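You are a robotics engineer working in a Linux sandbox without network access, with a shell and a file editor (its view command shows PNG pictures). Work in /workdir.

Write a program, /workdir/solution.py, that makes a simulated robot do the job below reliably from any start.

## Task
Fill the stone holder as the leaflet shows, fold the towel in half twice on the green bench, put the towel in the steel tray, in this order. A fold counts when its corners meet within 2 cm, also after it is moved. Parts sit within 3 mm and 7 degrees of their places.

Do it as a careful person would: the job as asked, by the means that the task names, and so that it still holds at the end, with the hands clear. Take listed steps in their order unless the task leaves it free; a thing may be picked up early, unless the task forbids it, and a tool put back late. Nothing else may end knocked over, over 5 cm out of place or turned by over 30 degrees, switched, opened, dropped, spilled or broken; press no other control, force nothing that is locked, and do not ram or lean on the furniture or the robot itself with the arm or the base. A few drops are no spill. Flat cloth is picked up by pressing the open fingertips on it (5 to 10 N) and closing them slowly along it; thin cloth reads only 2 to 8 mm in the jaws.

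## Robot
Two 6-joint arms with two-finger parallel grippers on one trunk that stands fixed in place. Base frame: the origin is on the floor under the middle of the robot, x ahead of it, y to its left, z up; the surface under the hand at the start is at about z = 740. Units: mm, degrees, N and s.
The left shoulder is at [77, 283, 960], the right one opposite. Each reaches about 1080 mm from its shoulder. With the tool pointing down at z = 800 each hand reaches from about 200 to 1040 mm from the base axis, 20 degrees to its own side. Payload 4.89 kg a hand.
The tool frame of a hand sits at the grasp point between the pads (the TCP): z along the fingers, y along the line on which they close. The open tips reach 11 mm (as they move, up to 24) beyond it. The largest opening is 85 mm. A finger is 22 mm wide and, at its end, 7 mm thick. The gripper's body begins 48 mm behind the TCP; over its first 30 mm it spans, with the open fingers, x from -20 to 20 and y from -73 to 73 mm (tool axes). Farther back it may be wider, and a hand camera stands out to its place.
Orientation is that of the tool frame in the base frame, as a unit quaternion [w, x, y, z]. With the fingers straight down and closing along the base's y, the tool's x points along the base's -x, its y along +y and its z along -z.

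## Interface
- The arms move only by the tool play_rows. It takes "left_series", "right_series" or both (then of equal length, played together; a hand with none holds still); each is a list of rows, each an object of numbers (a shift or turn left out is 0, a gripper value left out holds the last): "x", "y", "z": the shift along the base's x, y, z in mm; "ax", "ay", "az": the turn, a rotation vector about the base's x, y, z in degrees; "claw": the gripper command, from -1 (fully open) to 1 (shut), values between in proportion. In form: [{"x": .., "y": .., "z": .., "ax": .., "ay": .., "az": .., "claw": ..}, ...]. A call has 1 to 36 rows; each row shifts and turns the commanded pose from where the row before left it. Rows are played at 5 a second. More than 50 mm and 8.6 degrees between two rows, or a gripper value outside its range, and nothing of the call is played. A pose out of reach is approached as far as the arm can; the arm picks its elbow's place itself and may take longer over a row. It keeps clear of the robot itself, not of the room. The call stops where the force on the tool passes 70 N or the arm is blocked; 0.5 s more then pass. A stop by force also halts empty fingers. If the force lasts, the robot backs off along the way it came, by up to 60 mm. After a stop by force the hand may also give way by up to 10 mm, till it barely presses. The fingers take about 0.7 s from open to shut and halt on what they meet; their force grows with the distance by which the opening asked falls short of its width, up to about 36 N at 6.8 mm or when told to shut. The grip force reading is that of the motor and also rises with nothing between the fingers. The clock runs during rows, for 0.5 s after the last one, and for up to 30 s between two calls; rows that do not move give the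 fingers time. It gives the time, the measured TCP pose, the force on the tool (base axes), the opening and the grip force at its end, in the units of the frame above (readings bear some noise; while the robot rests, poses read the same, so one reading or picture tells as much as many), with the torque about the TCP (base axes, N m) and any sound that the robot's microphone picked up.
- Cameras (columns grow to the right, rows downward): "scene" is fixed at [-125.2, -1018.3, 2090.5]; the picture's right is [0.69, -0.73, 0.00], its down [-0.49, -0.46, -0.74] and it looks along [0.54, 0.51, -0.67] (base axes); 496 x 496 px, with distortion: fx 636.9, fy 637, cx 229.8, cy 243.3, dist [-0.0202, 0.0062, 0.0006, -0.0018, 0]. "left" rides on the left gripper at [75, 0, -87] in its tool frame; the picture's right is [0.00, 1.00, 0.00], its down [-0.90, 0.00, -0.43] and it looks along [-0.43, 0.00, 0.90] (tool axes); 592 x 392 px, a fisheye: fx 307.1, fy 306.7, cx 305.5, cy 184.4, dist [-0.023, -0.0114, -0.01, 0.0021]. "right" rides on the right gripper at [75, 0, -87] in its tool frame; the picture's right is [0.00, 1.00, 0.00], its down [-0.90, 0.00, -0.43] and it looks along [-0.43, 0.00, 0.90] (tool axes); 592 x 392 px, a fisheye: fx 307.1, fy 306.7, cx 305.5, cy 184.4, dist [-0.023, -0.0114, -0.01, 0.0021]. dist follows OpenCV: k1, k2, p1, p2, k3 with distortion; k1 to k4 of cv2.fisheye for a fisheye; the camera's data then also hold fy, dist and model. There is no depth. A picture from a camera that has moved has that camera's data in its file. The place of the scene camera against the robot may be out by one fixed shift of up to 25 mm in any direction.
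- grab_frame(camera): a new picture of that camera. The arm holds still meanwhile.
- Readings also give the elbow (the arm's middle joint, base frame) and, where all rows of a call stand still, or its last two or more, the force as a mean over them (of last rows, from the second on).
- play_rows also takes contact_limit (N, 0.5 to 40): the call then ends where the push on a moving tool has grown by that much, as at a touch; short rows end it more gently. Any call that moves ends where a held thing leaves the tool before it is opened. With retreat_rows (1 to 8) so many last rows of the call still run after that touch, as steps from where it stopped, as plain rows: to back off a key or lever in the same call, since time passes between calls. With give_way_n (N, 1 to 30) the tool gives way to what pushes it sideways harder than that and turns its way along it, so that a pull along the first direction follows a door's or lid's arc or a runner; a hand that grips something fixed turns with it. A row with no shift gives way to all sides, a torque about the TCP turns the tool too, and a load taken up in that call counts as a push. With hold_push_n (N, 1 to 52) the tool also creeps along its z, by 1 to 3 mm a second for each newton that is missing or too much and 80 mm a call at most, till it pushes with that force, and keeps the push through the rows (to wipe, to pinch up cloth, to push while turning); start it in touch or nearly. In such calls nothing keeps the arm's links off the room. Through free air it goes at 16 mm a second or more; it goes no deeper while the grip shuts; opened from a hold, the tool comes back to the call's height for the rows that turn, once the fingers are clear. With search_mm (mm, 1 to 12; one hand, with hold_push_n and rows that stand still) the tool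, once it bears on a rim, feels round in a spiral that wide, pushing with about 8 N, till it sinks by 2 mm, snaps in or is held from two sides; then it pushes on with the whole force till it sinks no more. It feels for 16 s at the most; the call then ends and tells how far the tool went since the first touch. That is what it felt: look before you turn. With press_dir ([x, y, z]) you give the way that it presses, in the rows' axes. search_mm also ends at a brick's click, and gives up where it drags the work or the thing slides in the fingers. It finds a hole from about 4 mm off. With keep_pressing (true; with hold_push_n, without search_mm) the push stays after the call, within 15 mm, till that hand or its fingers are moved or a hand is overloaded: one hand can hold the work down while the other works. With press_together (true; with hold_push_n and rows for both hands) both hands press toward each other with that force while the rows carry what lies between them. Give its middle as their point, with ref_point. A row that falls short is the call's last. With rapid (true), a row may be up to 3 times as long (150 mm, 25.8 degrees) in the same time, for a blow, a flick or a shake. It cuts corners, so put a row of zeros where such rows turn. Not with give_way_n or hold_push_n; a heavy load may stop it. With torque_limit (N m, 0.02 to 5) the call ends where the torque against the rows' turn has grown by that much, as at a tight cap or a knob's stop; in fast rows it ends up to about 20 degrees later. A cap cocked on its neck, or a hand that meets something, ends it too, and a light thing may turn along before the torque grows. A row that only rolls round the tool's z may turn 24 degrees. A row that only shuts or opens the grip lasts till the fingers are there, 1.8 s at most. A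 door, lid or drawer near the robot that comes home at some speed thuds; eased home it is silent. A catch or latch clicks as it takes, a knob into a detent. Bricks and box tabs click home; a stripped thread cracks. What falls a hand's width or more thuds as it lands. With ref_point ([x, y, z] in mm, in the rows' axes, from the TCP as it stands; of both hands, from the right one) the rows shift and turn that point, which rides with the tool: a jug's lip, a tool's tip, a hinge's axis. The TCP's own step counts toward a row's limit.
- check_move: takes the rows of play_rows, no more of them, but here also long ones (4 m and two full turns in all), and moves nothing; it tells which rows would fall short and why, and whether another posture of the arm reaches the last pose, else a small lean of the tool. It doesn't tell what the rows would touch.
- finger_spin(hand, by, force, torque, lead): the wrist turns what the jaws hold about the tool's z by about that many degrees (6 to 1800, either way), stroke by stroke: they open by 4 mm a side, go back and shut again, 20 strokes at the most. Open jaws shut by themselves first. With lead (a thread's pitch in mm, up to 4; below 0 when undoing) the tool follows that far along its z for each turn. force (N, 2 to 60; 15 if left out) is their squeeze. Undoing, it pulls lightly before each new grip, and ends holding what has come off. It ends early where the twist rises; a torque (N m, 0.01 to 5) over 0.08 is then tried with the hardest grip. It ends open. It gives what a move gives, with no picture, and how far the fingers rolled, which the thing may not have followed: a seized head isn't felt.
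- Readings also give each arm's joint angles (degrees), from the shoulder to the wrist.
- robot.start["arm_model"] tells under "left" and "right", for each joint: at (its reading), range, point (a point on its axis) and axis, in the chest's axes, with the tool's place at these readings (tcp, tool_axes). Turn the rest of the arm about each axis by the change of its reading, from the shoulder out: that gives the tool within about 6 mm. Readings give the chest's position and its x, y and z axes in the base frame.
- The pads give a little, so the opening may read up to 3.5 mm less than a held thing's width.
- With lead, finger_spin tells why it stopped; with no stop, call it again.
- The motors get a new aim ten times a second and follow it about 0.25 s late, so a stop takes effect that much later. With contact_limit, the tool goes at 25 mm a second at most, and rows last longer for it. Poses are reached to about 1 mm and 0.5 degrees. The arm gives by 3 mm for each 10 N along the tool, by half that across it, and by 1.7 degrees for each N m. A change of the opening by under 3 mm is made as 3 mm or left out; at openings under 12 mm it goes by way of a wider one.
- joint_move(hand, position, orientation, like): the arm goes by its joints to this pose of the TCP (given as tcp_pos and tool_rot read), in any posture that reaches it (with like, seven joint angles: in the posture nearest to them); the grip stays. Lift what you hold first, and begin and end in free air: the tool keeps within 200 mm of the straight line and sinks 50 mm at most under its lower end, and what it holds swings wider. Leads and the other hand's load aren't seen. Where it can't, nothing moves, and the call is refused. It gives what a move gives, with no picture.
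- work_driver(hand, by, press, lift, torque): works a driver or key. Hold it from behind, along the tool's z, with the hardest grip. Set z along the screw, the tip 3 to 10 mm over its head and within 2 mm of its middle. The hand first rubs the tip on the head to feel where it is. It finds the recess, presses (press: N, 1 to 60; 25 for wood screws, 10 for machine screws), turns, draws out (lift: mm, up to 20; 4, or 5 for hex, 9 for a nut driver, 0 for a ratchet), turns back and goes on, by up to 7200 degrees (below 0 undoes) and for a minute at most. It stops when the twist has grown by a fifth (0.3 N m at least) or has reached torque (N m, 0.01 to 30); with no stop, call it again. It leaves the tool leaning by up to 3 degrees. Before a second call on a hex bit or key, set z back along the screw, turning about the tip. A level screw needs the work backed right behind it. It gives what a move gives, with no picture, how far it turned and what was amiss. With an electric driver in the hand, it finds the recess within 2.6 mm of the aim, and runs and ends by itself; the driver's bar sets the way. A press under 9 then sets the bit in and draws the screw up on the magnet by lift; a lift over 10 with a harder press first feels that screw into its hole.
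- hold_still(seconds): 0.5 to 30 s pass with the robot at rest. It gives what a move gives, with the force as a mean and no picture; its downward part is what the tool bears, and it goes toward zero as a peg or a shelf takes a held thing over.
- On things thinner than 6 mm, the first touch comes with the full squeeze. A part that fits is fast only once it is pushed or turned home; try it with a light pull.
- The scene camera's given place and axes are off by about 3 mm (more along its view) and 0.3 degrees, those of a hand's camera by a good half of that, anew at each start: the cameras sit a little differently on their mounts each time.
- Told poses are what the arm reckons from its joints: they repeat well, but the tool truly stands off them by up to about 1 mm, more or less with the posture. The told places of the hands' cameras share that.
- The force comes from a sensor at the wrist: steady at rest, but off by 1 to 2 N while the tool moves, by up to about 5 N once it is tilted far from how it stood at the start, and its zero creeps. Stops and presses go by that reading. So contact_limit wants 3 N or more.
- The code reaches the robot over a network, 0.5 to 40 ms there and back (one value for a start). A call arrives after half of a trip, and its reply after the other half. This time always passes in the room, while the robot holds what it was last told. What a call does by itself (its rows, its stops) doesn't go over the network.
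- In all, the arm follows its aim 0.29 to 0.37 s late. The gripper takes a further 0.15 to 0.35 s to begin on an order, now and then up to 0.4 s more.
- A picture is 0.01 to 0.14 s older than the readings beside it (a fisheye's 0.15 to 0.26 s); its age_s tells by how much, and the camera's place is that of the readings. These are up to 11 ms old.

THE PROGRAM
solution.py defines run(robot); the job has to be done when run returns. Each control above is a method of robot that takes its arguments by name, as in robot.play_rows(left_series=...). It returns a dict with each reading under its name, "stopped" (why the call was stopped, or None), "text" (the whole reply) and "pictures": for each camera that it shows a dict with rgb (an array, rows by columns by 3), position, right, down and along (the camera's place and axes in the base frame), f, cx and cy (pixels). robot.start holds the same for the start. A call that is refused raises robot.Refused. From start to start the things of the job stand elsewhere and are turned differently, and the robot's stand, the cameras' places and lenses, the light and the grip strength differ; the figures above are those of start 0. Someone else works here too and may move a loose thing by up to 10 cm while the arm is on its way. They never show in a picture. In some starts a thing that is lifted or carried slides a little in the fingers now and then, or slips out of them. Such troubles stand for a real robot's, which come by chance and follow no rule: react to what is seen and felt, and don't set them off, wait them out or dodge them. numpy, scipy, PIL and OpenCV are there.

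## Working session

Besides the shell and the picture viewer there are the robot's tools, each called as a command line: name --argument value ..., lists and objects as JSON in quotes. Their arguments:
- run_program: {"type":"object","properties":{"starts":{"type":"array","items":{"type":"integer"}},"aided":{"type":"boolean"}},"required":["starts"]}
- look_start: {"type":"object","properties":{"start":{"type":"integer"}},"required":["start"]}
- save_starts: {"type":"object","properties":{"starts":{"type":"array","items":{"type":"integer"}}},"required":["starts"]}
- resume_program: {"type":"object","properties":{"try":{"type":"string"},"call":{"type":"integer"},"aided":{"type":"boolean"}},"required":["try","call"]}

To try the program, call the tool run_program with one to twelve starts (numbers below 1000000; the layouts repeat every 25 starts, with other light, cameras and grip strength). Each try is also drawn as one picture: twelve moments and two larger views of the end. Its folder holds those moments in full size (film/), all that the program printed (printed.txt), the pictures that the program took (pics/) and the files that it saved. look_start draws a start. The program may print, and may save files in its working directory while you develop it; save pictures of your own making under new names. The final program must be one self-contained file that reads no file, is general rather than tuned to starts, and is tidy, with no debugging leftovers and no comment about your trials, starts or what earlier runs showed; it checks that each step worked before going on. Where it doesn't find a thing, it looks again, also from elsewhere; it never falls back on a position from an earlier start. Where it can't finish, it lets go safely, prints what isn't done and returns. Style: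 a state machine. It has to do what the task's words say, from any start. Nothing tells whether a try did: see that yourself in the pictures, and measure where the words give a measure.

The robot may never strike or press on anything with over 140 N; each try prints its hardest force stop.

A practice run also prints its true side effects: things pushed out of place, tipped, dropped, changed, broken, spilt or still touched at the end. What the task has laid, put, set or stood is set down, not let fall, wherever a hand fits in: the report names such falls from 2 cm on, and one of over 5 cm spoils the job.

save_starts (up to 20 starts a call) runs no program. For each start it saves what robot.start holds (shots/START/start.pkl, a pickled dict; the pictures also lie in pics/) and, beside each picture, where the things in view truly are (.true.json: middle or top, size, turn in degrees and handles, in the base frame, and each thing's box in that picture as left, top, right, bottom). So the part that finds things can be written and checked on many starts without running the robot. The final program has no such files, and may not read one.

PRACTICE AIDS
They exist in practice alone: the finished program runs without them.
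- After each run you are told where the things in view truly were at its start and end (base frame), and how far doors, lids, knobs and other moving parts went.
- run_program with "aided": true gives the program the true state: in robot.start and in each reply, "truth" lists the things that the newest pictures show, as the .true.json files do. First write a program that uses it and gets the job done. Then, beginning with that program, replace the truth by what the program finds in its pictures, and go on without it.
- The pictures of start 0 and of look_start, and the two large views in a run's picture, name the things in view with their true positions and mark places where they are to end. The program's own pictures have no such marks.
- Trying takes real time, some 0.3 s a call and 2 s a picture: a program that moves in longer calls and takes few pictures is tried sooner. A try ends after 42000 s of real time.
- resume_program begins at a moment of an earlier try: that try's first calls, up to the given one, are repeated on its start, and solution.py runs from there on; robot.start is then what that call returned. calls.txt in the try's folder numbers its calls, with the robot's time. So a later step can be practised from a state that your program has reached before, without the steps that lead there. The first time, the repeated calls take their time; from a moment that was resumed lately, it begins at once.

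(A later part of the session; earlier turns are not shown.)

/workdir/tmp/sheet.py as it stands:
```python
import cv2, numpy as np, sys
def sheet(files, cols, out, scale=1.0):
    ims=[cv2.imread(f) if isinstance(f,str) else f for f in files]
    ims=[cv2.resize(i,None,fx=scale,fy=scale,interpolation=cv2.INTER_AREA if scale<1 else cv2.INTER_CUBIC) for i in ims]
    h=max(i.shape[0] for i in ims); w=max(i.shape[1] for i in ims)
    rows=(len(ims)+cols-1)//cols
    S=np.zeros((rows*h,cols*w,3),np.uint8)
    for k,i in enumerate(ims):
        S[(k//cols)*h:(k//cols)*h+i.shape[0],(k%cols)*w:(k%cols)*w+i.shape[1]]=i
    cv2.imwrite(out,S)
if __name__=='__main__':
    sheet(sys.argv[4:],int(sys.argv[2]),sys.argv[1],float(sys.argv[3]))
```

View /workdir/tmp/s5.png

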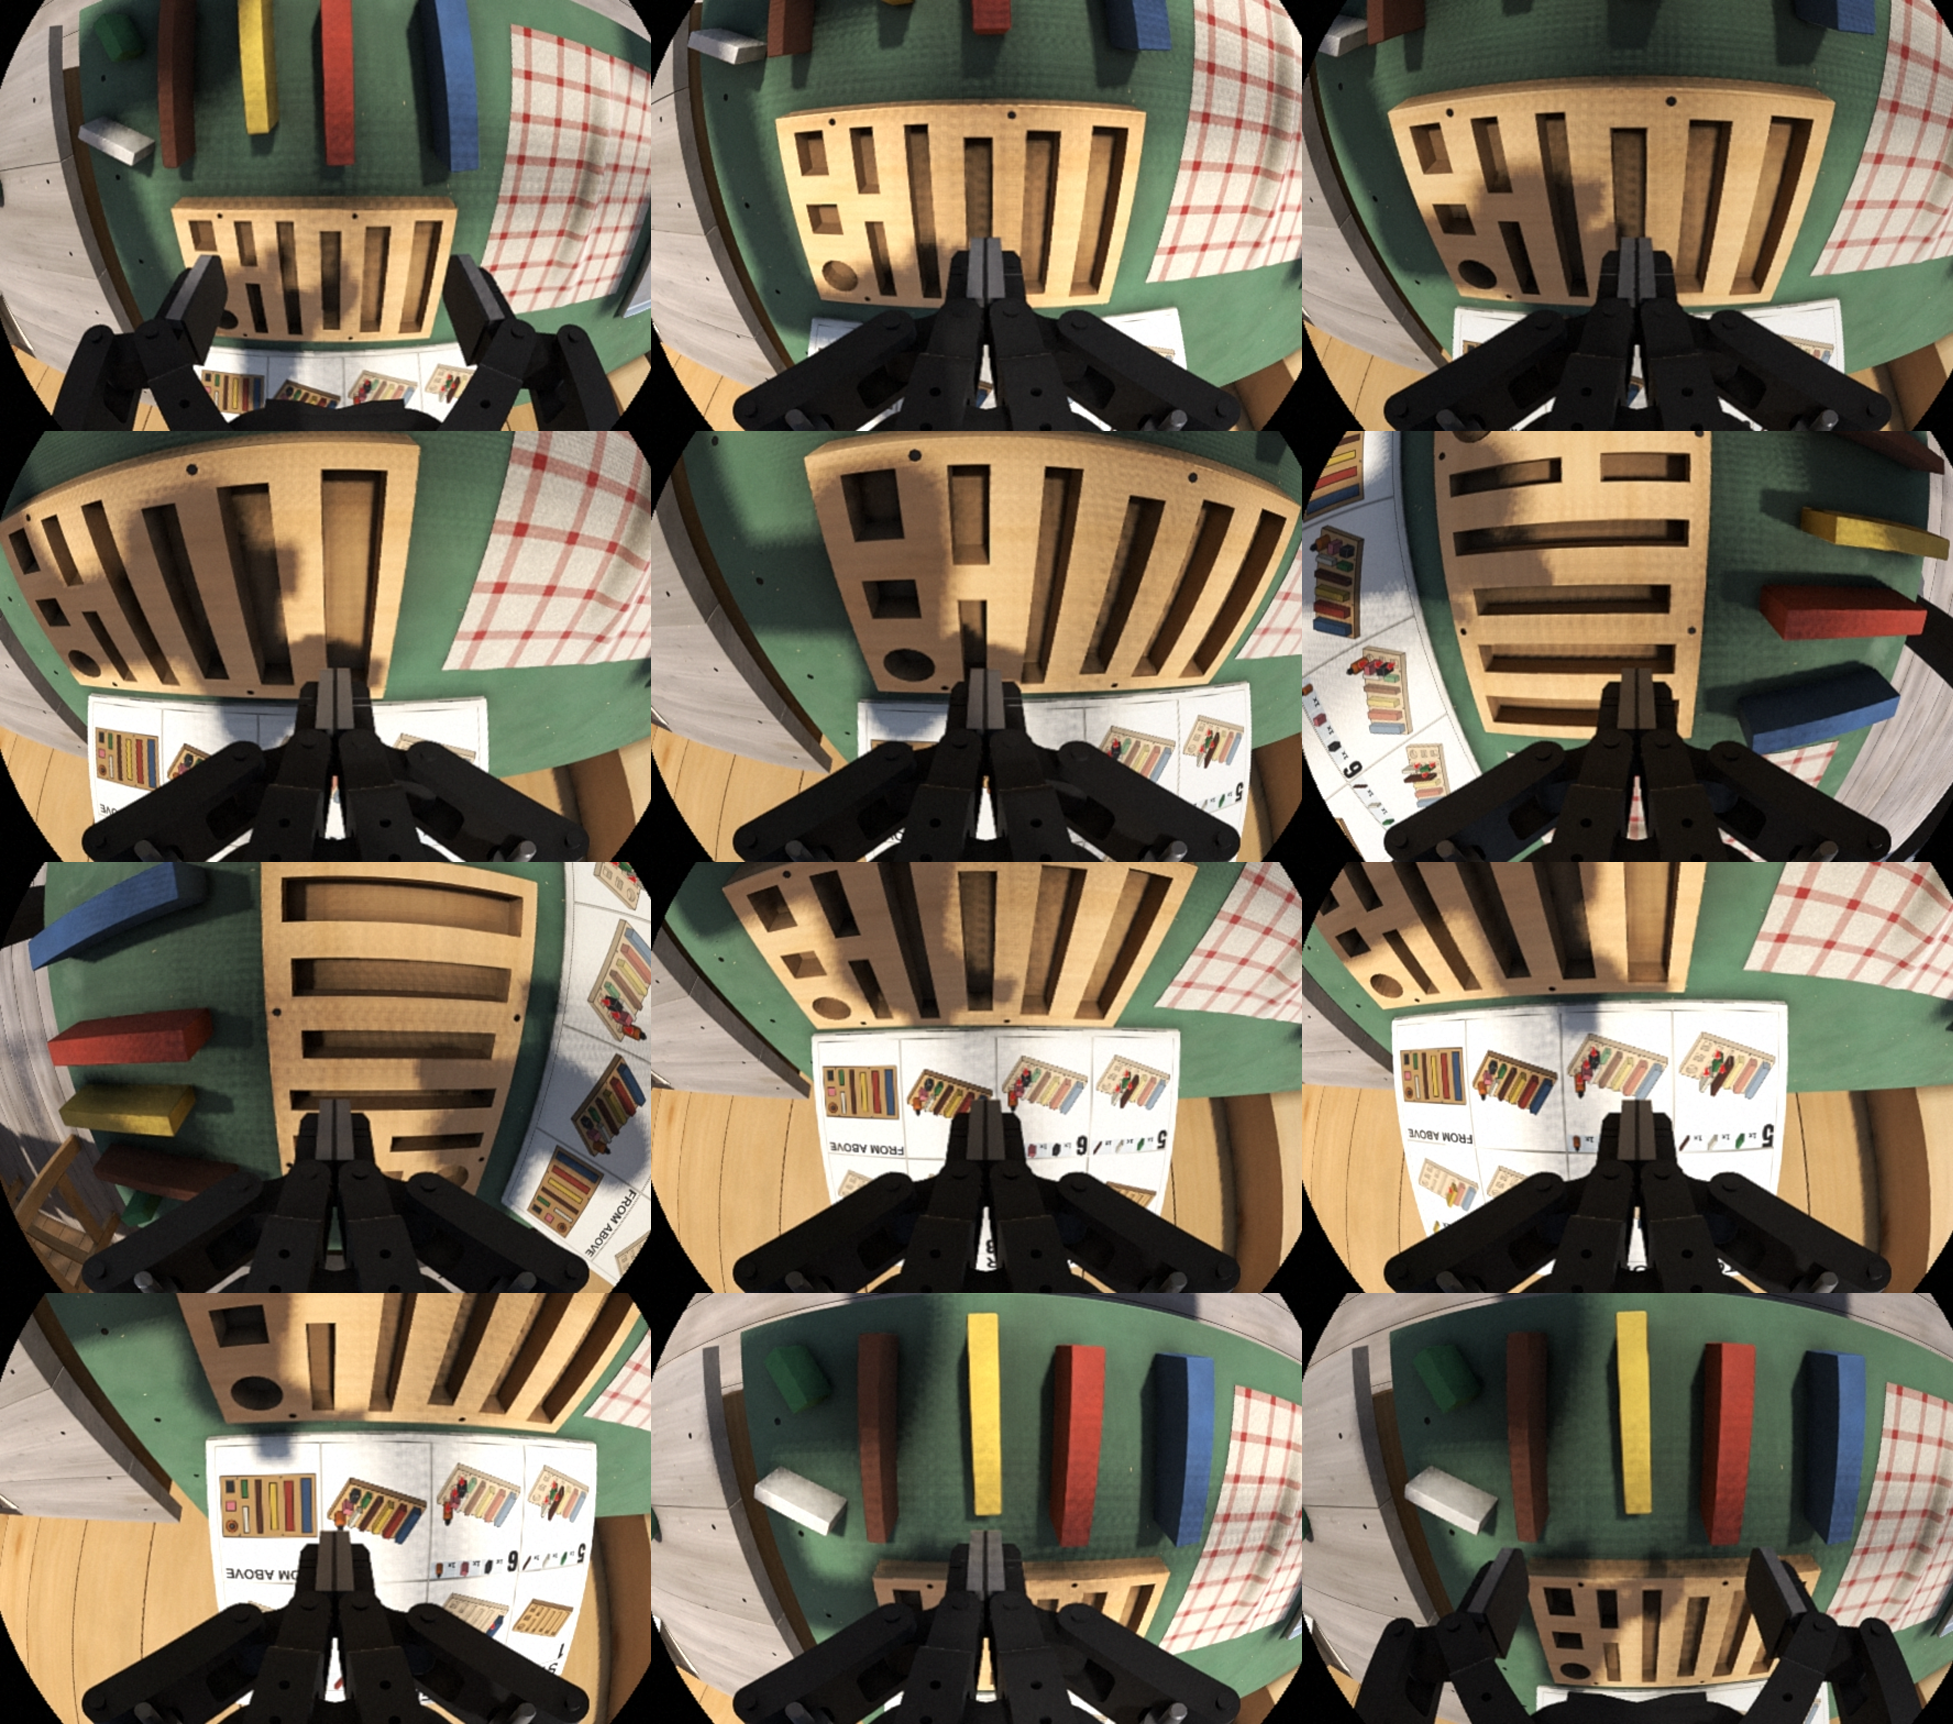

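```bash
cd /workdir; mkdir -p dev; cat > dev/cam0.py <<'E'
import numpy as np, cv2, json
from scipy.spatial.transform import Rotation as Rot
class Cam:
    def __init__(s,d,rgb=None):
        s.p=np.array(d['position'],float); R=np.array([d['right'],d['down'],d['along']],float).T
        u,_,vt=np.linalg.svd(R); s.R=u@vt
        s.f=d['f']; s.fy=d['fy']; s.cx=d['cx']; s.cy=d['cy']; s.k=np.array(d['dist']); s.fish=d['model']=='fisheye'; s.rgb=rgb
    def proj(s,P,dp=None,dr=None):
        p=s.p; R=s.R
        if dp is not None: p=p+R@dp; R=R@Rot.from_rotvec(dr).as_matrix()
        c=(np.asarray(P,float)-p)@R
        if s.fish:
            r=np.hypot(c[...,0],c[...,1])+1e-9; t=np.arctan2(r,c[...,2]); t2=t*t; k=s.k
            td=t*(1+t2*(k[0]+t2*(k[1]+t2*(k[2]+t2*k[3]))))
            return np.stack([s.f*td*c[...,0]/r+s.cx,s.fy*td*c[...,1]/r+s.cy],-1)
        x=c[...,0]/c[...,2];y=c[...,1]/c[...,2];r2=x*x+y*y;k=s.k
        g=1+r2*(k[0]+r2*(k[1]+r2*k[4]))
        return np.stack([s.f*(x*g+2*k[2]*x*y+k[3]*(r2+2*x*x))+s.cx,s.fy*(y*g+k[2]*(r2+2*y*y)+2*k[3]*x*y)+s.cy],-1)
    def top(s,x0,x1,y0,y1,z,res,**kw):
        X,Y=np.meshgrid(np.arange(x1,x0,-res),np.arange(y1,y0,-res),indexing='ij')
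        uv=s.proj(np.stack([X,Y,np.full_like(X,z)],-1),**kw).astype(np.float32)
        return cv2.remap(s.rgb,uv[...,0],uv[...,1],cv2.INTER_CUBIC)
def load(path):
    return Cam(json.load(open(path+'.json')),cv2.imread(path+'.png')[...,::-1].copy())
E
python3 - <<'E'
import sys; sys.path[:0]=['dev','tmp']
from cam0 import *; from sheet import sheet
ims=[]
for n in ['005','007','014','018']:
    c=load(f'runs/004_start0/pics/{n}_right')
    im=c.top(820.,1060.,-410.,-70.,765,0.4)[...,::-1].copy()
    for x in range(820,1061,20):
        r=int((1060-x)/0.4); cv2.line(im,(0,r),(12,r),(255,255,255)); cv2.putText(im,str(x),(14,r+4),0,.4,(255,255,255))
    for y in range(-400,-70,20):
        r=int((-70-y)/0.4); cv2.line(im,(r,0),(r,12),(255,255,255)); cv2.putText(im,str(y),(r-16,24),0,.4,(255,255,255))
    ims.append(im)
sheet(ims,2,'tmp/a.png')
E
```

```text
(no output)
```

View /workdir/tmp/a.png

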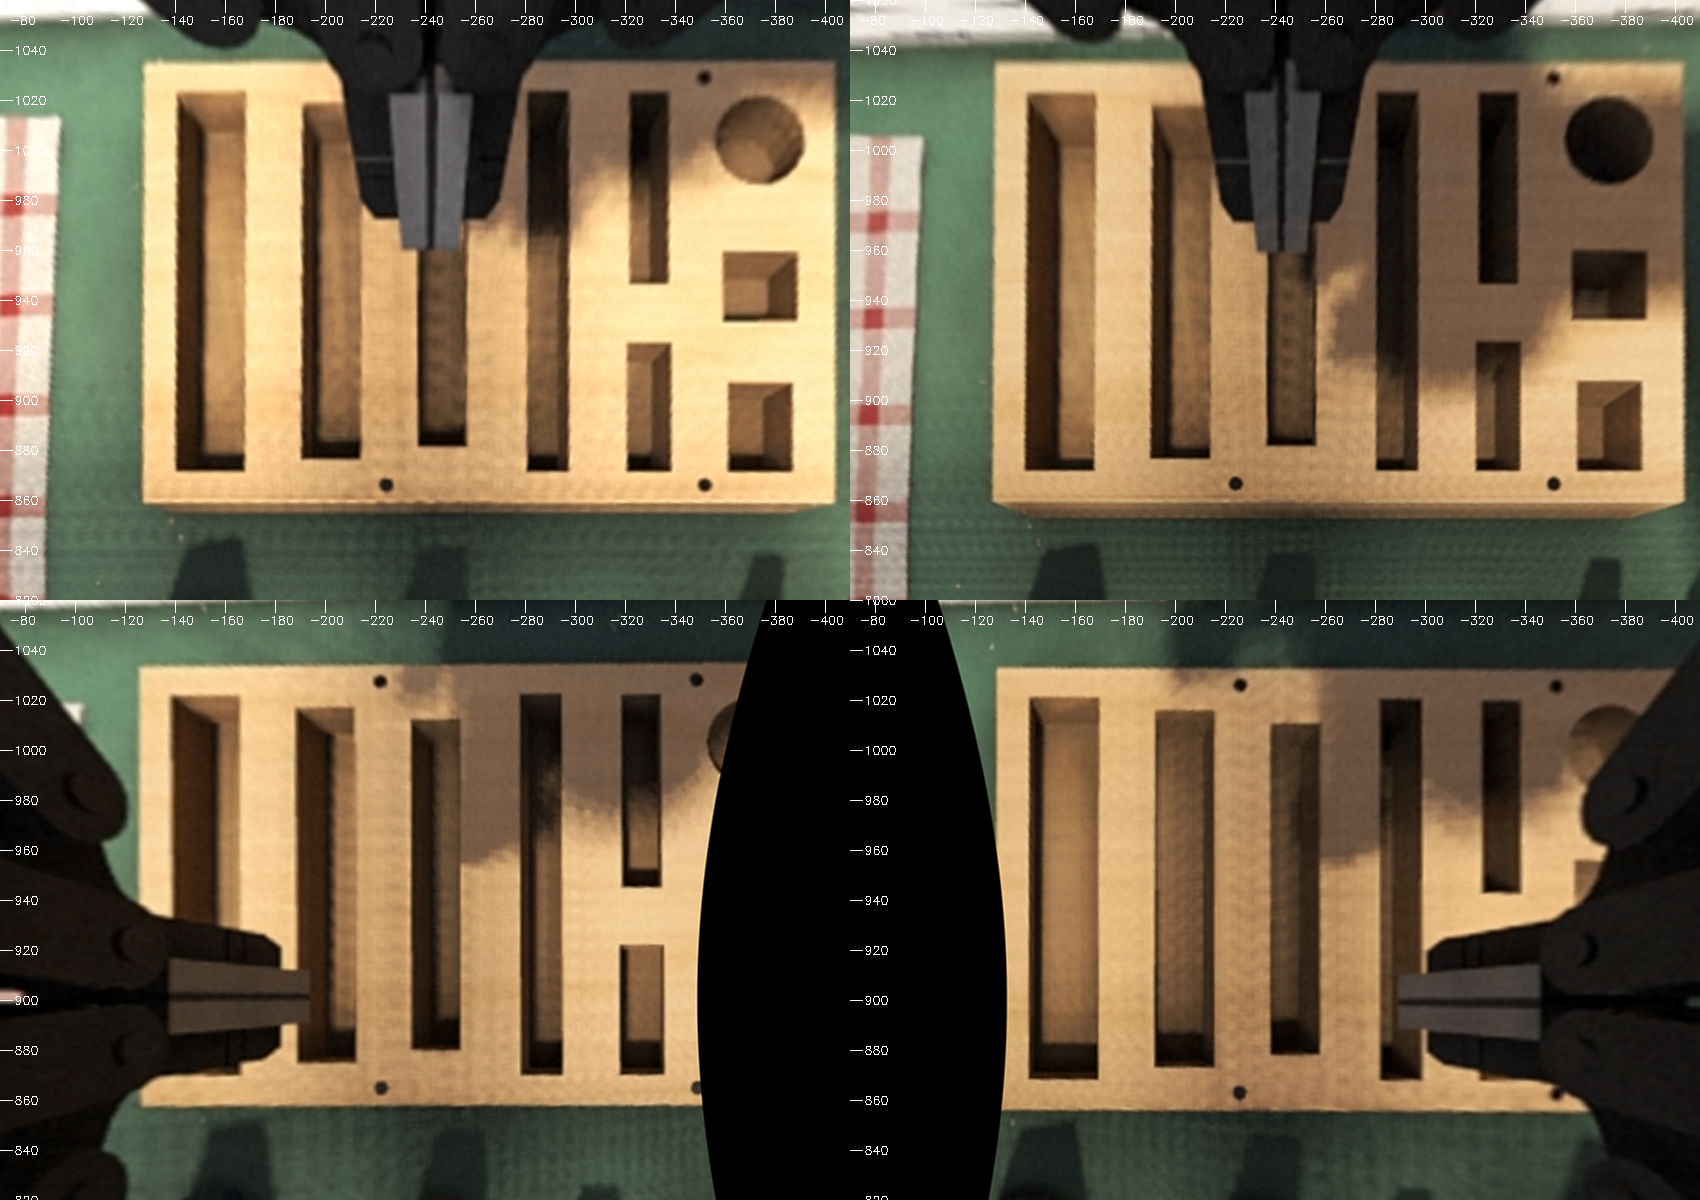

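```bash
cd /workdir; cat > dev/ba0.py <<'E'
import sys; sys.path[:0]=['dev','tmp']
from cam0 import *; from sheet import sheet
from scipy.optimize import least_squares
from scipy.ndimage import gaussian_filter1d
cams=[load(f'runs/004_start0/pics/{n}_right') for n in ['002','005','007','010','012','014','018','021','023','025']]
# u along x, v along y, about the holder's middle
P0=np.array([[0,111.2,151.5,27.5],[0,63,141.5,23.5],[0,18.8,131.5,19.5],[0,-23.5,151.5,16.5],[37.5,-63.5,76.5,15.5],[-50,-63.5,51.5,17.5],[-58,-108.2,35.5,25.5],[-2,-108.2,27.5,29.5],[56.5,-108.2,35.5,35.5],[0,0,177,276]],float)
def samples(P,N):
    pts=[];nor=[]
    for i,(u,v,a,b) in enumerate(P):
        sg=-1 if i==9 else 1
        if i==8:
            t=np.linspace(0,2*np.pi,24,endpoint=False); n=np.c_[np.cos(t),np.sin(t)]
            pts.append([u,v]+n*(a+b)/4); nor.append(n); continue
        na,nb=N[i]
        for s in(-1,1):
            t=np.linspace(-1,1,na)*(a/2-3); pts.append(np.c_[u+t,np.full(na,v+s*b/2)]); nor.append(np.tile([0,s*sg],(na,1)))
            t=np.linspace(-1,1,nb)*(b/2-3); pts.append(np.c_[np.full(nb,u+s*a/2),v+t]); nor.append(np.tile([s*sg,0],(nb,1)))
    return np.vstack(pts),np.vstack(nor).astype(float)
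N=[(max(3,int(a/5)),max(3,int(b/4))) for u,v,a,b in P0]
def world(h,q):
    c,s=np.cos(h[2]),np.sin(h[2]); return np.c_[h[0]+c*q[:,0]-s*q[:,1],h[1]+s*q[:,0]+c*q[:,1],np.full(len(q),h[3])]
def measure(c,h,P,m,R):
    q,n=samples(P,N); t=n[:,::-1]*[1,-1]
    a=c.proj(world(h,q),m[:3],m[3:]); ta=c.proj(world(h,q+t),m[:3],m[3:])-a; na=c.proj(world(h,q+n),m[:3],m[3:])-a
    ta/=np.linalg.norm(ta,axis=1)[:,None]; nn=ta[:,::-1]*[1,-1]; nn*=np.sign((nn*na).sum(1))[:,None]
    s=np.arange(-R-3,R+3.01,0.25); img=c.rgb.astype(np.float32); prof=0
    for k in(-1,0,1):
        g=(a[:,None]+s[None,:,None]*nn[:,None]+k*ta[:,None]).astype(np.float32)
        prof=prof+cv2.remap(img,g[...,0],g[...,1],cv2.INTER_CUBIC)/3
    G=gaussian_filter1d(prof[...,0],2.5,axis=1,order=1)*4
    j=G[:,12:-12].argmax(1)+12; i=np.arange(len(j))
    d=(G[i,j-1]-G[i,j+1])/(2*(G[i,j-1]-2*G[i,j]+G[i,j+1])-1e-9)
    out=prof[i,np.minimum(j+10,len(s)-1)]; inn=prof[i,j-10]
    ok=(G[i,j]>5)&(np.abs(d)<.6)&(out[:,0]>1.25*out[:,2])&(out[:,0]>60)&(a[:,0]>8)&(a[:,0]<584)&(a[:,1]>8)&(a[:,1]<384)
    return ok,a+nn*(s[j]+d*.25)[:,None],nn
h=np.array([947,-265.5,0,765.]); m=np.zeros(6); P=P0.copy(); E=np.zeros((len(cams),3)); bias=0
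for it,R in enumerate([6,4,2.5,2,1.5]):
    M=[measure(c,h,P,m,R) for c in cams]
    def unpack(x): return x[:4],x[4:10]*[1,1,1,.01,.01,.01],x[10:50].reshape(10,4),x[50:-1].reshape(-1,3),x[-1]
    def res(x):
        h,m,P,E,b=unpack(x); W=world(h,samples(P,N)[0]); r=[]
        for c,(ok,a,nn),e in zip(cams,M,E): r.append((((c.proj(W+e,m[:3],m[3:])-a)*nn).sum(1)+b)[ok]/0.3)
        return np.concatenate(r+[x[4:7]/2,x[7:10]/.3,P[9,:2]*100,(P-P0).ravel()/(3 if it>1 else .1),E.ravel()/.1,[P[8,2]-P[8,3]]])
    x=np.r_[h,m/[1,1,1,.01,.01,.01],P.ravel(),E.ravel(),bias]
    o=least_squares(res,x,loss='cauchy',f_scale=1.5 if it>1 else 5); h,m,P,E,bias=unpack(o.x)
    print(it,h.round(3),m[:3].round(2),np.degrees(m[3:]).round(3),np.median(np.abs(o.fun))*.3,bias,[k[0].sum() for k in M])
print(P.round(2)); print(E.round(2))
E
python3 dev/ba0.py
```

```text
0 [ 9.45349e+02 -2.64400e+02 -2.00000e-03  7.67041e+02] [ 0.12 -1.95 -2.31] [-0.251  0.165  0.056] 0.14155058764824516 0.03649146996100015 [np.int64(562), np.int64(563), np.int64(569), np.int64(557), np.int64(561), np.int64(442), np.int64(461), np.int64(524), np.int64(398), np.int64(384)]
1 [ 9.45353e+02 -2.64385e+02 -2.00000e-03  7.67091e+02] [ 0.11 -1.93 -2.36] [-0.25   0.168  0.059] 0.14064077885124632 0.029201128001144407 [np.int64(561), np.int64(562), np.int64(567), np.int64(559), np.int64(567), np.int64(443), np.int64(455), np.int64(538), np.int64(400), np.int64(390)]
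2 [ 9.45616e+02 -2.64494e+02 -2.00000e-03  7.66559e+02] [-0.11 -2.08 -3.25] [-0.265  0.194  0.072] 0.12759819826265797 -0.14712602151778356 [np.int64(561), np.int64(562), np.int64(567), np.int64(546), np.int64(572), np.int64(441), np.int64(455), np.int64(538), np.int64(398), np.int64(376)]
3 [ 9.45572e+02 -2.64455e+02 -2.00000e-03  7.66638e+02] [-0.12 -2.09 -3.24] [-0.268  0.201  0.079] 0.12623480401257794 -0.1474841688626142 [np.int64(518), np.int64(561), np.int64(565), np.int64(480), np.int64(568), np.int64(441), np.int64(455), np.int64(539), np.int64(401), np.int64(393)]
4 [ 9.45554e+02 -2.64446e+02 -2.00000e-03  7.66646e+02] [-0.12 -2.06 -3.22] [-0.261  0.203  0.079] 0.12560969782791329 -0.13522166053753357 [np.int64(465), np.int64(561), np.int64(564), np.int64(406), np.int64(526), np.int64(441), np.int64(455), np.int64(540), np.int64(401), np.int64(393)]
[[   0.35  111.61  153.46   28.17]
 [   0.34   63.03  143.5    24.22]
 [   0.35   18.56  133.29   20.11]
 [   0.46  -23.9   153.45   17.07]
 [  37.83  -64.39   77.62   15.94]
 [ -50.04  -64.35   52.38   18.04]
 [ -58.11 -108.77   36.23   26.14]
 [  -1.49 -108.82   28.14   30.2 ]
 [  57.04 -108.84   35.73   35.73]
 [  -0.      0.    177.44  277.25]]
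[[ 1.32  0.18  1.11]
 [ 0.04 -0.11 -0.  ]
 [-0.2   0.02 -0.59]
 [ 0.62  0.04  1.61]
 [-0.31  0.25  1.25]
 [ 0.06 -0.05 -1.17]
 [-0.34 -0.08  0.04]
 [-0.   -0.12 -0.87]
 [ 0.21  0.34 -0.69]
 [-0.89 -0.01  0.03]]
```

```bash
cd /workdir; cat > dev/exp_head.py <<'E'
import numpy as np, time, math
from scipy.spatial.transform import Rotation as Rot

def q2R(q): return Rot.from_quat([q[1],q[2],q[3],q[0]]).as_matrix()
DOWN=np.array([[-1.,0,0],[0,1,0],[0,0,-1]])
def tool(yaw=0,tilt=0):
    return Rot.from_euler('z',yaw,degrees=True).as_matrix()@Rot.from_euler('y',-tilt,degrees=True).as_matrix()@DOWN
class X:
    def __init__(s,robot): s.robot=robot; s.r=robot.start
    def pose(s,h): return np.array(s.r[h+'_tcp_pos']),q2R(s.r[h+'_tool_rot'])
    def rows(s,h,p,R,claw=None,step=45,n=None):
        p0,R0=s.pose(h)
        d=np.array(p,float)-p0; rv=Rot.from_matrix(R@R0.T).as_rotvec(degrees=True)
        n=n or max(1,math.ceil(np.linalg.norm(d)/step),math.ceil(np.linalg.norm(rv)/8))
        r=dict(x=d[0]/n,y=d[1]/n,z=d[2]/n,ax=rv[0]/n,ay=rv[1]/n,az=rv[2]/n)
        if claw is not None: r['claw']=claw
        return [dict(r) for _ in range(n)]
    def say(s,h,tag=''):
        r=s.r; p,R=s.pose(h)
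        print(tag,h[0],p,Rot.from_matrix(R@DOWN.T).as_rotvec(degrees=True).round(2),'w',r[h+'_width'],'g',r[h+'_grip_force'],'F',r[h+'_contact_force'],r['stopped'],'t',r['time'])
    def play(s,tag='',**k):
        s.r=s.robot.play_rows(**k)
        for h in('left','right'):
            if h+'_series' in k: s.say(h,tag)
        return s.r
    def go(s,h,p,yaw=0,tilt=0,claw=None,step=45,**k):
        return s.play('go',**{h+'_series':s.rows(h,p,tool(yaw,tilt),claw,step)},**k)
    def pic(s,c,wait=0.6):
        time.sleep(wait); return s.robot.grab_frame(camera=c)
E
cat dev/exp_head.py > solution.py; cat >> solution.py <<'E'
def run(robot):
    x=X(robot); h='right'
    for p,yaw,tilt in [([800,-260,950],0,0),([900,-260,900],0,0),([900,-260,860],0,10),([930,-160,850],0,20),([930,-340,850],0,20),([920,-200,880],90,0),([920,-260,880],45,0),([920,-260,880],-45,0),([920,-320,880],-90,0),([900,-300,980],-90,0),([960,-260,900],0,30),([880,-260,1000],0,10)]:
        x.go(h,p,yaw,tilt,1); x.r=robot.hold_still(seconds=0.6); x.say(h,'still'); x.pic(h,0)
    x.go(h,[900,-260,850],0,10)
    for i in range(4): x.play('zero',right_series=[{}])
    for i in range(6): x.play('pm10',right_series=[dict(x=10*(-1)**i)])
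    for i in range(6): x.play('+.3',right_series=[dict(y=.3)])
    for i in range(6): x.play('az.2',right_series=[dict(az=.2)])
    for i in range(4): x.play('pm10 z',right_series=[dict(z=10*(-1)**i),{},{},{}])
    x.go(h,[900,-268,810],0,0)
    r=x.play('touch',right_series=[dict(z=-2)]*20,contact_limit=4); print(r['text'])
    x.r=robot.hold_still(seconds=0.6); x.say(h,'still')
    x.go(h,[900,-268,830],0,0)
    x.go(h,[900,-245,810],0,0); x.pic(h)
    x.go(h,[900,-154,810],90,0); x.pic(h)
    x.go(h,[900,-154,830],0,0)
    x.go(h,[900,-154,790],0,0)
    r=x.play('touch',right_series=[dict(z=-2)]*20,contact_limit=4)
    x.r=robot.hold_still(seconds=0.6); x.say(h,'still')
    x.go(h,[900,-154,830],0,0)
    x.go(h,[835,-268,830],0,0)
    x.go(h,[835,-268,780],0,0)
    r=x.play('touch',right_series=[dict(z=-2)]*20,contact_limit=4)
    x.r=robot.hold_still(seconds=0.6); x.say(h,'still')
    x.go(h,[835,-268,1000],0,0)
    x.go(h,[500,-268,1000],0,0)
    for c in (1,0.6,0.3,0,-0.5,-1):
        x.play('claw',right_series=[dict(claw=c)]); x.pic(h)
E
```

```text
(no output)
```

run_program --starts '[2]'

```text
start 2: the program ran to its end; ended at 107 s after 94 calls; force stops 0; side effects: none; picture: runs/005_start2/film.png
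truly, at the start (base frame, mm): coarse water stone middle [680.0, -268.0, 765.0], turned -68.0 degrees; medium water stone middle [714.0, -161.0, 765.0], turned -82.0 degrees; fine water stone middle [757.0, -530.0, 765.0], turned 80.0 degrees; leather strop middle [710.0, -374.0, 763.0], turned 80.0 degrees; long slip stone middle [744.0, -470.0, 762.0], turned 88.0 degrees; short slip stone middle [659.0, -465.0, 762.0], turned 55.0 degrees; rubbing stone middle [697.0, 347.0, 767.0], turned 175.0 degrees; polishing bar middle [688.0, 529.0, 770.0], turned 87.0 degrees; honing oil flask middle [641.0, 316.0, 790.0], turned -51.0 degrees; towel middle [805.0, 30.0, 742.0], its own corners [[628.0, 186.0, 741.0], [628.0, -126.0, 741.0], [983.0, -125.0, 741.0], [983.0, 186.0, 742.0]], 96% lying open; green bench top [935.0, 30.0, 740.0], turned -90.0 degrees; cloth tray top [869.0, 341.0, 744.0], turned -81.0 degrees; steel tray middle [869.0, 341.0, 751.0], turned -81.0 degrees
truly, at the end (base frame, mm): coarse water stone middle [680.0, -268.0, 765.0], turned -68.0 degrees; medium water stone middle [714.0, -161.0, 765.0], turned -82.0 degrees; fine water stone middle [757.0, -530.0, 765.0], turned 80.0 degrees; leather strop middle [710.0, -374.0, 763.0], turned 80.0 degrees; long slip stone middle [744.0, -470.0, 762.0], turned 88.0 degrees; short slip stone middle [659.0, -465.0, 762.0], turned 55.0 degrees; rubbing stone middle [697.0, 347.0, 767.0], turned 175.0 degrees; polishing bar middle [688.0, 529.0, 770.0], turned 87.0 degrees; honing oil flask middle [641.0, 316.0, 790.0], turned -51.0 degrees; towel middle [805.0, 30.0, 742.0], its own corners [[628.0, 186.0, 741.0], [628.0, -126.0, 741.0], [983.0, -125.0, 741.0], [983.0, 186.0, 742.0]], 96%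 lying open; green bench top [935.0, 30.0, 740.0], turned -90.0 degrees; cloth tray top [869.0, 341.0, 744.0], turned -81.0 degrees; steel tray middle [869.0, 341.0, 751.0], turned -81.0 degrees
, 0.0, 0.0], [0.0, 1.0, 0.0], [0.0, 0.0, 1.0]]
stopped in row 12 (right hand): the force on the tool changed by as much as was asked; the commanded pose now lies on the row's line, as far along as the tool got
still r [ 900.1 -268.4  792.1] [ 0.    0.11 -0.11] w 0.0 g 24.3 F [0.5, -0.5, -0.5] None t 70.1
go r [ 899.4 -267.7  829.8] [ 0.    0.11 -0.11] w 0.0 g 24.0 F [0.2, -0.8, -1.0] None t 71.0
go r [ 900.5 -245.3  810.3] [-0.11  0.23 -0.11] w 0.0 g 24.5 F [0.5, -0.6, -0.7] None t 72.0
go r [ 899.9 -153.9  810.1] [ 0.25 -0.25 90.4 ] w 0.0 g 24.3 F [0.1, -0.9, -0.1] None t 75.7
go r [ 899.8 -153.6  830.3] [-0.11 -0.23  0.  ] w 0.0 g 24.2 F [0.7, -0.3, -1.1] None t 79.5
go r [ 900.8 -154.1  790.2] [0.23 0.23 0.  ] w 0.0 g 24.5 F [-0.4, 0.5, -0.7] None t 80.4
touch r [ 900.5 -153.9  764.3] [0.23 0.23 0.  ] w 0.0 g 24.2 F [0.0, -0.7, 0.7] stopped in row 15 (right hand): the force on the tool changed by as much as was asked; the commanded pose now lies on the row's line, as far along as the tool got t 84.0
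still r [ 900.5 -153.9  764.3] [0.23 0.23 0.  ] w 0.0 g 24.6 F [0.0, -0.4, 0.4] None t 85.1
go r [ 900.2 -154.   829.8] [-0.11 -0.23  0.  ] w 0.0 g 23.9 F [0.4, -0.2, -1.3] None t 86.2
go r [ 834.7 -268.7  830.2] [0.34 0.11 0.  ] w 0.0 g 24.2 F [-0.4, 0.3, -0.8] None t 87.7
go r [ 835.2 -267.6  792. ] [-0.46  0.    0.  ] w 0.0 g 24.0 F [-7.1, -1.5, 24.1] None t 88.8
touch r [ 835.2 -267.6  792.1] [-0.46  0.11  0.  ] w 0.0 g 23.5 F [-1.2, -0.2, 3.9] stopped in row 3 (right hand): the force on the tool changed by as much as was asked; the commanded pose now lies on the row's line, as far along as the tool got t 90.0
still r [ 835.2 -267.6  792.1] [-0.46  0.    0.  ] w 0.0 g 24.7 F [-0.9, -0.6, 3.3] None t 91.1
go r [ 834.6 -268.5  999.2] [ 0.23 -0.11  0.  ] w 0.0 g 23.7 F [0.5, 0.0, -1.1] None t 93.1
go r [ 500.2 -267.2  999.5] [-0.11 -0.11  0.  ] w 0.0 g 23.9 F [-0.1, -0.8, -0.9] None t 95.4
claw r [ 501.  -267.3  999.5] [-0.11  0.11  0.  ] w 0.0 g 24.1 F [0.1, -0.2, -0.9] None t 96.3
claw r [ 501.  -267.3  999.5] [-0.11  0.11  0.  ] w 16.6 g 0.2 F [-0.1, -0.2, -1.0] None t 98.3
claw r [ 501.  -267.3  999.5] [-0.11  0.11  0.  ] w 30.0 g 0.0 F [-0.2, -0.5, -1.2] None t 100.2
claw r [ 501.  -267.3  999.5] [-0.11  0.11  0.  ] w 42.9 g 0.0 F [-0.1, -0.7, -1.1] None t 102.2
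claw r [ 501.  -267.3  999.5] [-0.11  0.11  0.  ] w 64.0 g 0.0 F [0.1, -0.5, -1.0] None t 104.2
claw r [ 501.  -267.3  999.5] [-0.11  0.11  0.  ] w 84.7 g 0.0 F [-0.1, -0.2, -1.5] None t 106.5
```

```bash
cd /workdir; head -52 runs/005_start2/printed.txt | cut -c1-130; ls runs/005_start2/pics/*png | xargs -n1 basename | tr '\n' ' '
```

```text
go r [ 799.6 -259.8  949.4] [-0.11  0.11  0.  ] w 0.0 g 23.9 F [0.4, 0.1, -0.5] None t 1.9
still r [ 799.7 -260.1  949.7] [-0.11 -0.11  0.  ] w 0.0 g 24.1 F [-0.2, 0.2, 0.5] None t 3.0
go r [ 899.5 -259.2  900.1] [-0.11  0.11  0.  ] w 0.0 g 24.1 F [-0.5, 0.6, -1.0] None t 4.4
still r [ 899.5 -259.5  900. ] [-0.11 -0.11  0.  ] w 0.0 g 23.8 F [-0.4, 0.5, -1.1] None t 5.5
go r [ 900.7 -259.9  860.2] [ 0.23 -9.64 -0.11] w 0.0 g 24.2 F [0.0, -0.5, -0.4] None t 6.7
still r [ 900.5 -259.7  860. ] [ 0.23 -9.64 -0.11] w 0.0 g 24.2 F [0.0, -0.2, -0.4] None t 7.8
go r [ 929.7 -160.2  849.7] [ -0.23 -19.92   0.  ] w 0.0 g 24.8 F [-0.1, 1.1, 0.4] None t 9.2
still r [ 929.7 -161.   850.1] [ -0.12 -20.04   0.  ] w 0.0 g 24.4 F [-0.1, 0.7, 0.2] None t 10.3
go r [ 930.1 -340.4  850.6] [  0.   -20.04   0.  ] w 0.0 g 23.9 F [0.6, 0.6, -0.2] None t 11.9
still r [ 930.4 -339.6  850.2] [  0.12 -20.04   0.  ] w 0.0 g 24.5 F [0.1, 0.4, 0.1] None t 13.0
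go r [ 919.6 -200.4  879.9] [ 0.25 -0.25 90.32] w 0.0 g 24.1 F [0.8, -1.0, -1.2] None t 16.1
still r [ 919.6 -200.8  879.9] [ 0.25 -0.25 90.16] w 0.0 g 24.3 F [0.7, -1.0, -1.4] None t 17.3
go r [ 920.5 -259.9  880.3] [-0.12  0.   44.92] w 0.0 g 23.8 F [-0.3, 0.3, -0.9] None t 19.2
still r [ 920.4 -259.8  880.2] [-0.12  0.   45.03] w 0.0 g 24.4 F [0.0, 0.4, -0.7] None t 20.4
go r [ 920.1 -259.5  880.2] [  0.12   0.24 -45.28] w 0.0 g 24.0 F [-0.1, 0.3, -0.9] None t 23.5
still r [ 920.1 -259.5  880.3] [  0.12   0.24 -45.18] w 0.0 g 23.9 F [0.0, 0.4, -1.1] None t 24.7
go r [ 920.3 -320.4  880.6] [  0.38   0.25 -89.84] w 0.0 g 24.4 F [0.3, -0.4, -1.3] None t 26.6
still r [ 920.3 -320.5  880.5] [  0.25   0.25 -89.84] w 0.0 g 24.3 F [0.1, -0.3, -1.5] None t 27.7
go r [ 899.4 -300.1  980.2] [ -0.25  -0.38 -89.84] w 0.0 g 24.2 F [-0.3, 0.0, -0.9] None t 29.2
still r [ 899.9 -300.   979.8] [ -0.25  -0.38 -89.84] w 0.0 g 24.1 F [0.1, -0.2, -1.2] None t 30.3
go r [ 959.7 -260.4  900.5] [  0.   -30.02  -0.23] w 0.0 g 24.5 F [-0.2, 1.1, -0.4] None t 33.6
still r [ 959.6 -260.1  900.8] [  0.   -30.02  -0.12] w 0.0 g 24.1 F [-0.2, 0.5, -0.2] None t 34.7
go r [ 880.5 -260.5 1000.7] [ 0.   -9.87 -0.23] w 0.0 g 23.4 F [0.6, 0.4, -0.8] None t 36.1
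still r [ 880.1 -260.6  999.9] [ 0.   -9.76 -0.11] w 0.0 g 24.2 F [0.4, 1.2, -0.9] None t 37.2
go r [ 900.3 -259.7  849.9] [  0.11 -10.21  -0.23] w 0.0 g 24.3 F [0.6, 0.3, -0.3] None t 38.8
zero r [ 900.3 -259.8  849.8] [  0.11 -10.21  -0.23] w 0.0 g 24.5 F [0.7, 0.0, -0.8] None t 39.7
zero r [ 900.3 -259.8  849.8] [  0.11 -10.21  -0.23] w 0.0 g 23.4 F [0.2, 0.1, -0.4] None t 40.6
zero r [ 900.3 -259.8  849.8] [  0.11 -10.21  -0.23] w 0.0 g 24.4 F [0.5, 0.0, -0.3] None t 41.5
zero r [ 900.3 -259.8  849.8] [  0.11 -10.21  -0.23] w 0.0 g 24.8 F [0.3, 0.0, -0.9] None t 42.4
pm10 r [ 910.2 -259.9  849.9] [  0.11 -10.21  -0.23] w 0.0 g 24.3 F [-0.3, 0.1, -0.9] None t 43.3
pm10 r [ 900.4 -259.9  849.7] [  0.11 -10.33  -0.23] w 0.0 g 24.2 F [0.7, 0.2, -0.5] None t 44.2
pm10 r [ 909.8 -260.   849.9] [  0.11 -10.21  -0.23] w 0.0 g 24.1 F [-0.9, 0.5, -0.3] None t 45.1
pm10 r [ 900.5 -259.6  849.8] [  0.11 -10.33  -0.23] w 0.0 g 24.1 F [0.3, -0.1, -0.5] None t 46.0
pm10 r [ 909.8 -259.7  850. ] [  0.11 -10.21  -0.23] w 0.0 g 24.6 F [0.3, 0.2, -0.1] None t 47.0
pm10 r [ 900.5 -259.7  849.8] [  0.11 -10.33  -0.23] w 0.0 g 24.2 F [0.3, -0.4, -0.1] None t 47.9
+.3 r [ 900.3 -259.7  850.3] [  0.11 -10.21  -0.23] w 0.0 g 24.0 F [-0.2, 0.2, -0.3] None t 48.8
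+.3 r [ 900.3 -259.7  850.2] [  0.11 -10.21  -0.23] w 0.0 g 23.8 F [-0.4, -0.1, -0.5] None t 49.7
+.3 r [ 900.7 -259.   850.4] [  0.11 -10.21  -0.23] w 0.0 g 24.5 F [-0.2, 0.4, -0.2] None t 50.6
+.3 r [ 900.1 -258.6  850.4] [  0.11 -10.21  -0.23] w 0.0 g 24.5 F [-0.2, -0.1, -0.4] None t 51.5
+.3 r [ 900.2 -258.8  850.2] [  0.11 -10.21  -0.23] w 0.0 g 24.4 F [-0.4, -0.4, -0.2] None t 52.4
+.3 r [ 900.9 -257.8  850.2] [  0.11 -10.21  -0.23] w 0.0 g 24.6 F [-0.6, -0.4, -0.6] None t 53.4
az.2 r [ 900.9 -257.8  850.1] [  0.11 -10.21   0.34] w 0.0 g 24.3 F [-0.4, -0.3, -1.1] None t 54.3
az.2 r [ 900.9 -257.8  850.2] [  0.11 -10.21   0.34] w 0.0 g 23.8 F [-0.7, 0.1, -0.8] None t 55.2
az.2 r [ 900.9 -257.8  850.2] [  0.11 -10.21   0.34] w 0.0 g 24.3 F [-0.5, -0.1, -1.1] None t 56.1
az.2 r [ 900.9 -257.8  850.1] [  0.23 -10.21   0.8 ] w 0.0 g 23.9 F [-0.2, 0.3, -1.0] None t 57.0
az.2 r [ 900.9 -257.8  850.2] [  0.23 -10.21   0.8 ] w 0.0 g 24.3 F [-0.3, 0.2, -0.5] None t 57.9
az.2 r [ 900.9 -257.8  850.1] [  0.23 -10.21   1.26] w 0.0 g 24.0 F [0.1, 0.0, -0.6] None t 58.8
pm10 z r [ 900.8 -257.7  859.9] [  0.23 -10.21   1.26] w 0.0 g 24.3 F [0.1, 0.5, -1.6] None t 60.4
pm10 z r [ 900.6 -257.8  849.7] [  0.23 -10.21   1.26] w 0.0 g 24.5 F [0.2, -0.5, 0.0] None t 61.9
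pm10 z r [ 900.7 -257.8  860.2] [  0.23 -10.21   1.26] w 0.0 g 23.9 F [-0.1, -0.3, -1.1] None t 63.4
pm10 z r [ 900.6 -257.9  849.9] [  0.23 -10.21   1.26] w 0.0 g 24.9 F [0.0, 0.5, 0.0] None t 64.9
go r [ 899.5 -268.4  811.1] [ 0.    0.11 -0.11] w 0.0 g 24.1 F [0.2, 0.7, -0.8] None t 66.0
000_left.png 000_right.png 000_scene.png 003_right.png 007_right.png 010_right.png 013_right.png 017_right.png 021_right.png 024_right.png 028_right.png 031_right.png 035_right.png 039_right.png 042_right.png 081_right.png 084_right.png 100_right.png 102_right.png 104_right.png 107_right.png 109_right.png 112_right.png 
```

```bash
cd /workdir; sed -e "s#runs/004_start0#runs/005_start2#; s#\['002','005','007','010','012','014','018','021','023','025'\]#['003','007','010','013','017','021','024','028','031','035','039','042','081','084']#; s#h=np.array(\[947,-265.5,0,765.\])#h=np.array([895.5,-314.5,0,767.])#" dev/ba0.py > dev/ba1.py; python3 dev/ba1.py; python3 tmp/sheet.py tmp/s5.png 3 1 runs/005_start2/pics/{081,084,100,102,104,107,109,112,042}_right.png
```

```text
0 [ 894.675 -311.481    0.     767.801] [0.92 0.23 3.86] [-0.068  0.125  0.039] 0.11453494503147227 -0.006923401771143632 [np.int64(141), np.int64(99), np.int64(156), np.int64(263), np.int64(92), np.int64(280), np.int64(433), np.int64(493), np.int64(391), np.int64(544), np.int64(123), np.int64(33), np.int64(177), np.int64(176)]
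1 [ 894.624 -311.469   -0.     767.632] [0.97 0.18 4.12] [-0.051  0.104  0.057] 0.11179275421547799 -0.012512529189951722 [np.int64(136), np.int64(105), np.int64(158), np.int64(255), np.int64(107), np.int64(279), np.int64(424), np.int64(494), np.int64(427), np.int64(537), np.int64(119), np.int64(35), np.int64(173), np.int64(177)]
2 [ 894.664 -311.279    0.     768.008] [0.89 0.41 4.  ] [-0.037  0.137  0.055] 0.10245635834122993 -0.1823370906960722 [np.int64(135), np.int64(105), np.int64(157), np.int64(254), np.int64(94), np.int64(280), np.int64(424), np.int64(492), np.int64(424), np.int64(537), np.int64(119), np.int64(33), np.int64(172), np.int64(176)]
3 [ 894.664 -311.275    0.     768.003] [0.89 0.4  4.02] [-0.037  0.137  0.057] 0.10349259935799457 -0.1858237031650163 [np.int64(135), np.int64(105), np.int64(156), np.int64(255), np.int64(95), np.int64(280), np.int64(425), np.int64(492), np.int64(423), np.int64(535), np.int64(121), np.int64(34), np.int64(171), np.int64(178)]
4 [ 894.667 -311.278    0.     768.002] [0.89 0.4  4.01] [-0.037  0.138  0.055] 0.10301462849906655 -0.18619528553977566 [np.int64(135), np.int64(104), np.int64(156), np.int64(255), np.int64(94), np.int64(280), np.int64(424), np.int64(492), np.int64(422), np.int64(535), np.int64(121), np.int64(34), np.int64(170), np.int64(178)]
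[[ 6.0000e-02  1.1026e+02  1.5196e+02  2.7870e+01]
 [ 1.1000e-01  6.2240e+01  1.4187e+02  2.3770e+01]
 [ 1.7000e-01  1.8260e+01  1.3189e+02  1.9830e+01]
 [ 1.9000e-01 -2.3680e+01  1.5197e+02  1.6830e+01]
 [ 3.7250e+01 -6.3710e+01  7.6850e+01  1.5860e+01]
 [-4.9900e+01 -6.3890e+01  5.1780e+01  1.8060e+01]
 [-5.7890e+01 -1.0768e+02  3.5880e+01  2.5690e+01]
 [-1.6500e+00 -1.0769e+02  2.8140e+01  2.9940e+01]
 [ 5.6310e+01 -1.0770e+02  3.5480e+01  3.5480e+01]
 [-0.0000e+00  0.0000e+00  1.7537e+02  2.7411e+02]]
[[-0.03 -0.14 -0.12]
 [-0.06 -0.1   0.01]
 [ 0.16  0.03 -0.22]
 [ 0.14  0.17  0.05]
 [-0.03 -0.05  0.13]
 [-0.02  0.03  0.3 ]
 [-0.09  0.21 -0.14]
 [ 0.06  0.07  0.16]
 [ 0.05 -0.32  0.05]
 [ 0.01  0.06 -0.06]
 [-0.05 -0.06 -0.02]
 [-0.15  0.01 -0.07]
 [-0.01 -0.32  0.13]
 [ 0.1   0.04 -0.04]]
```

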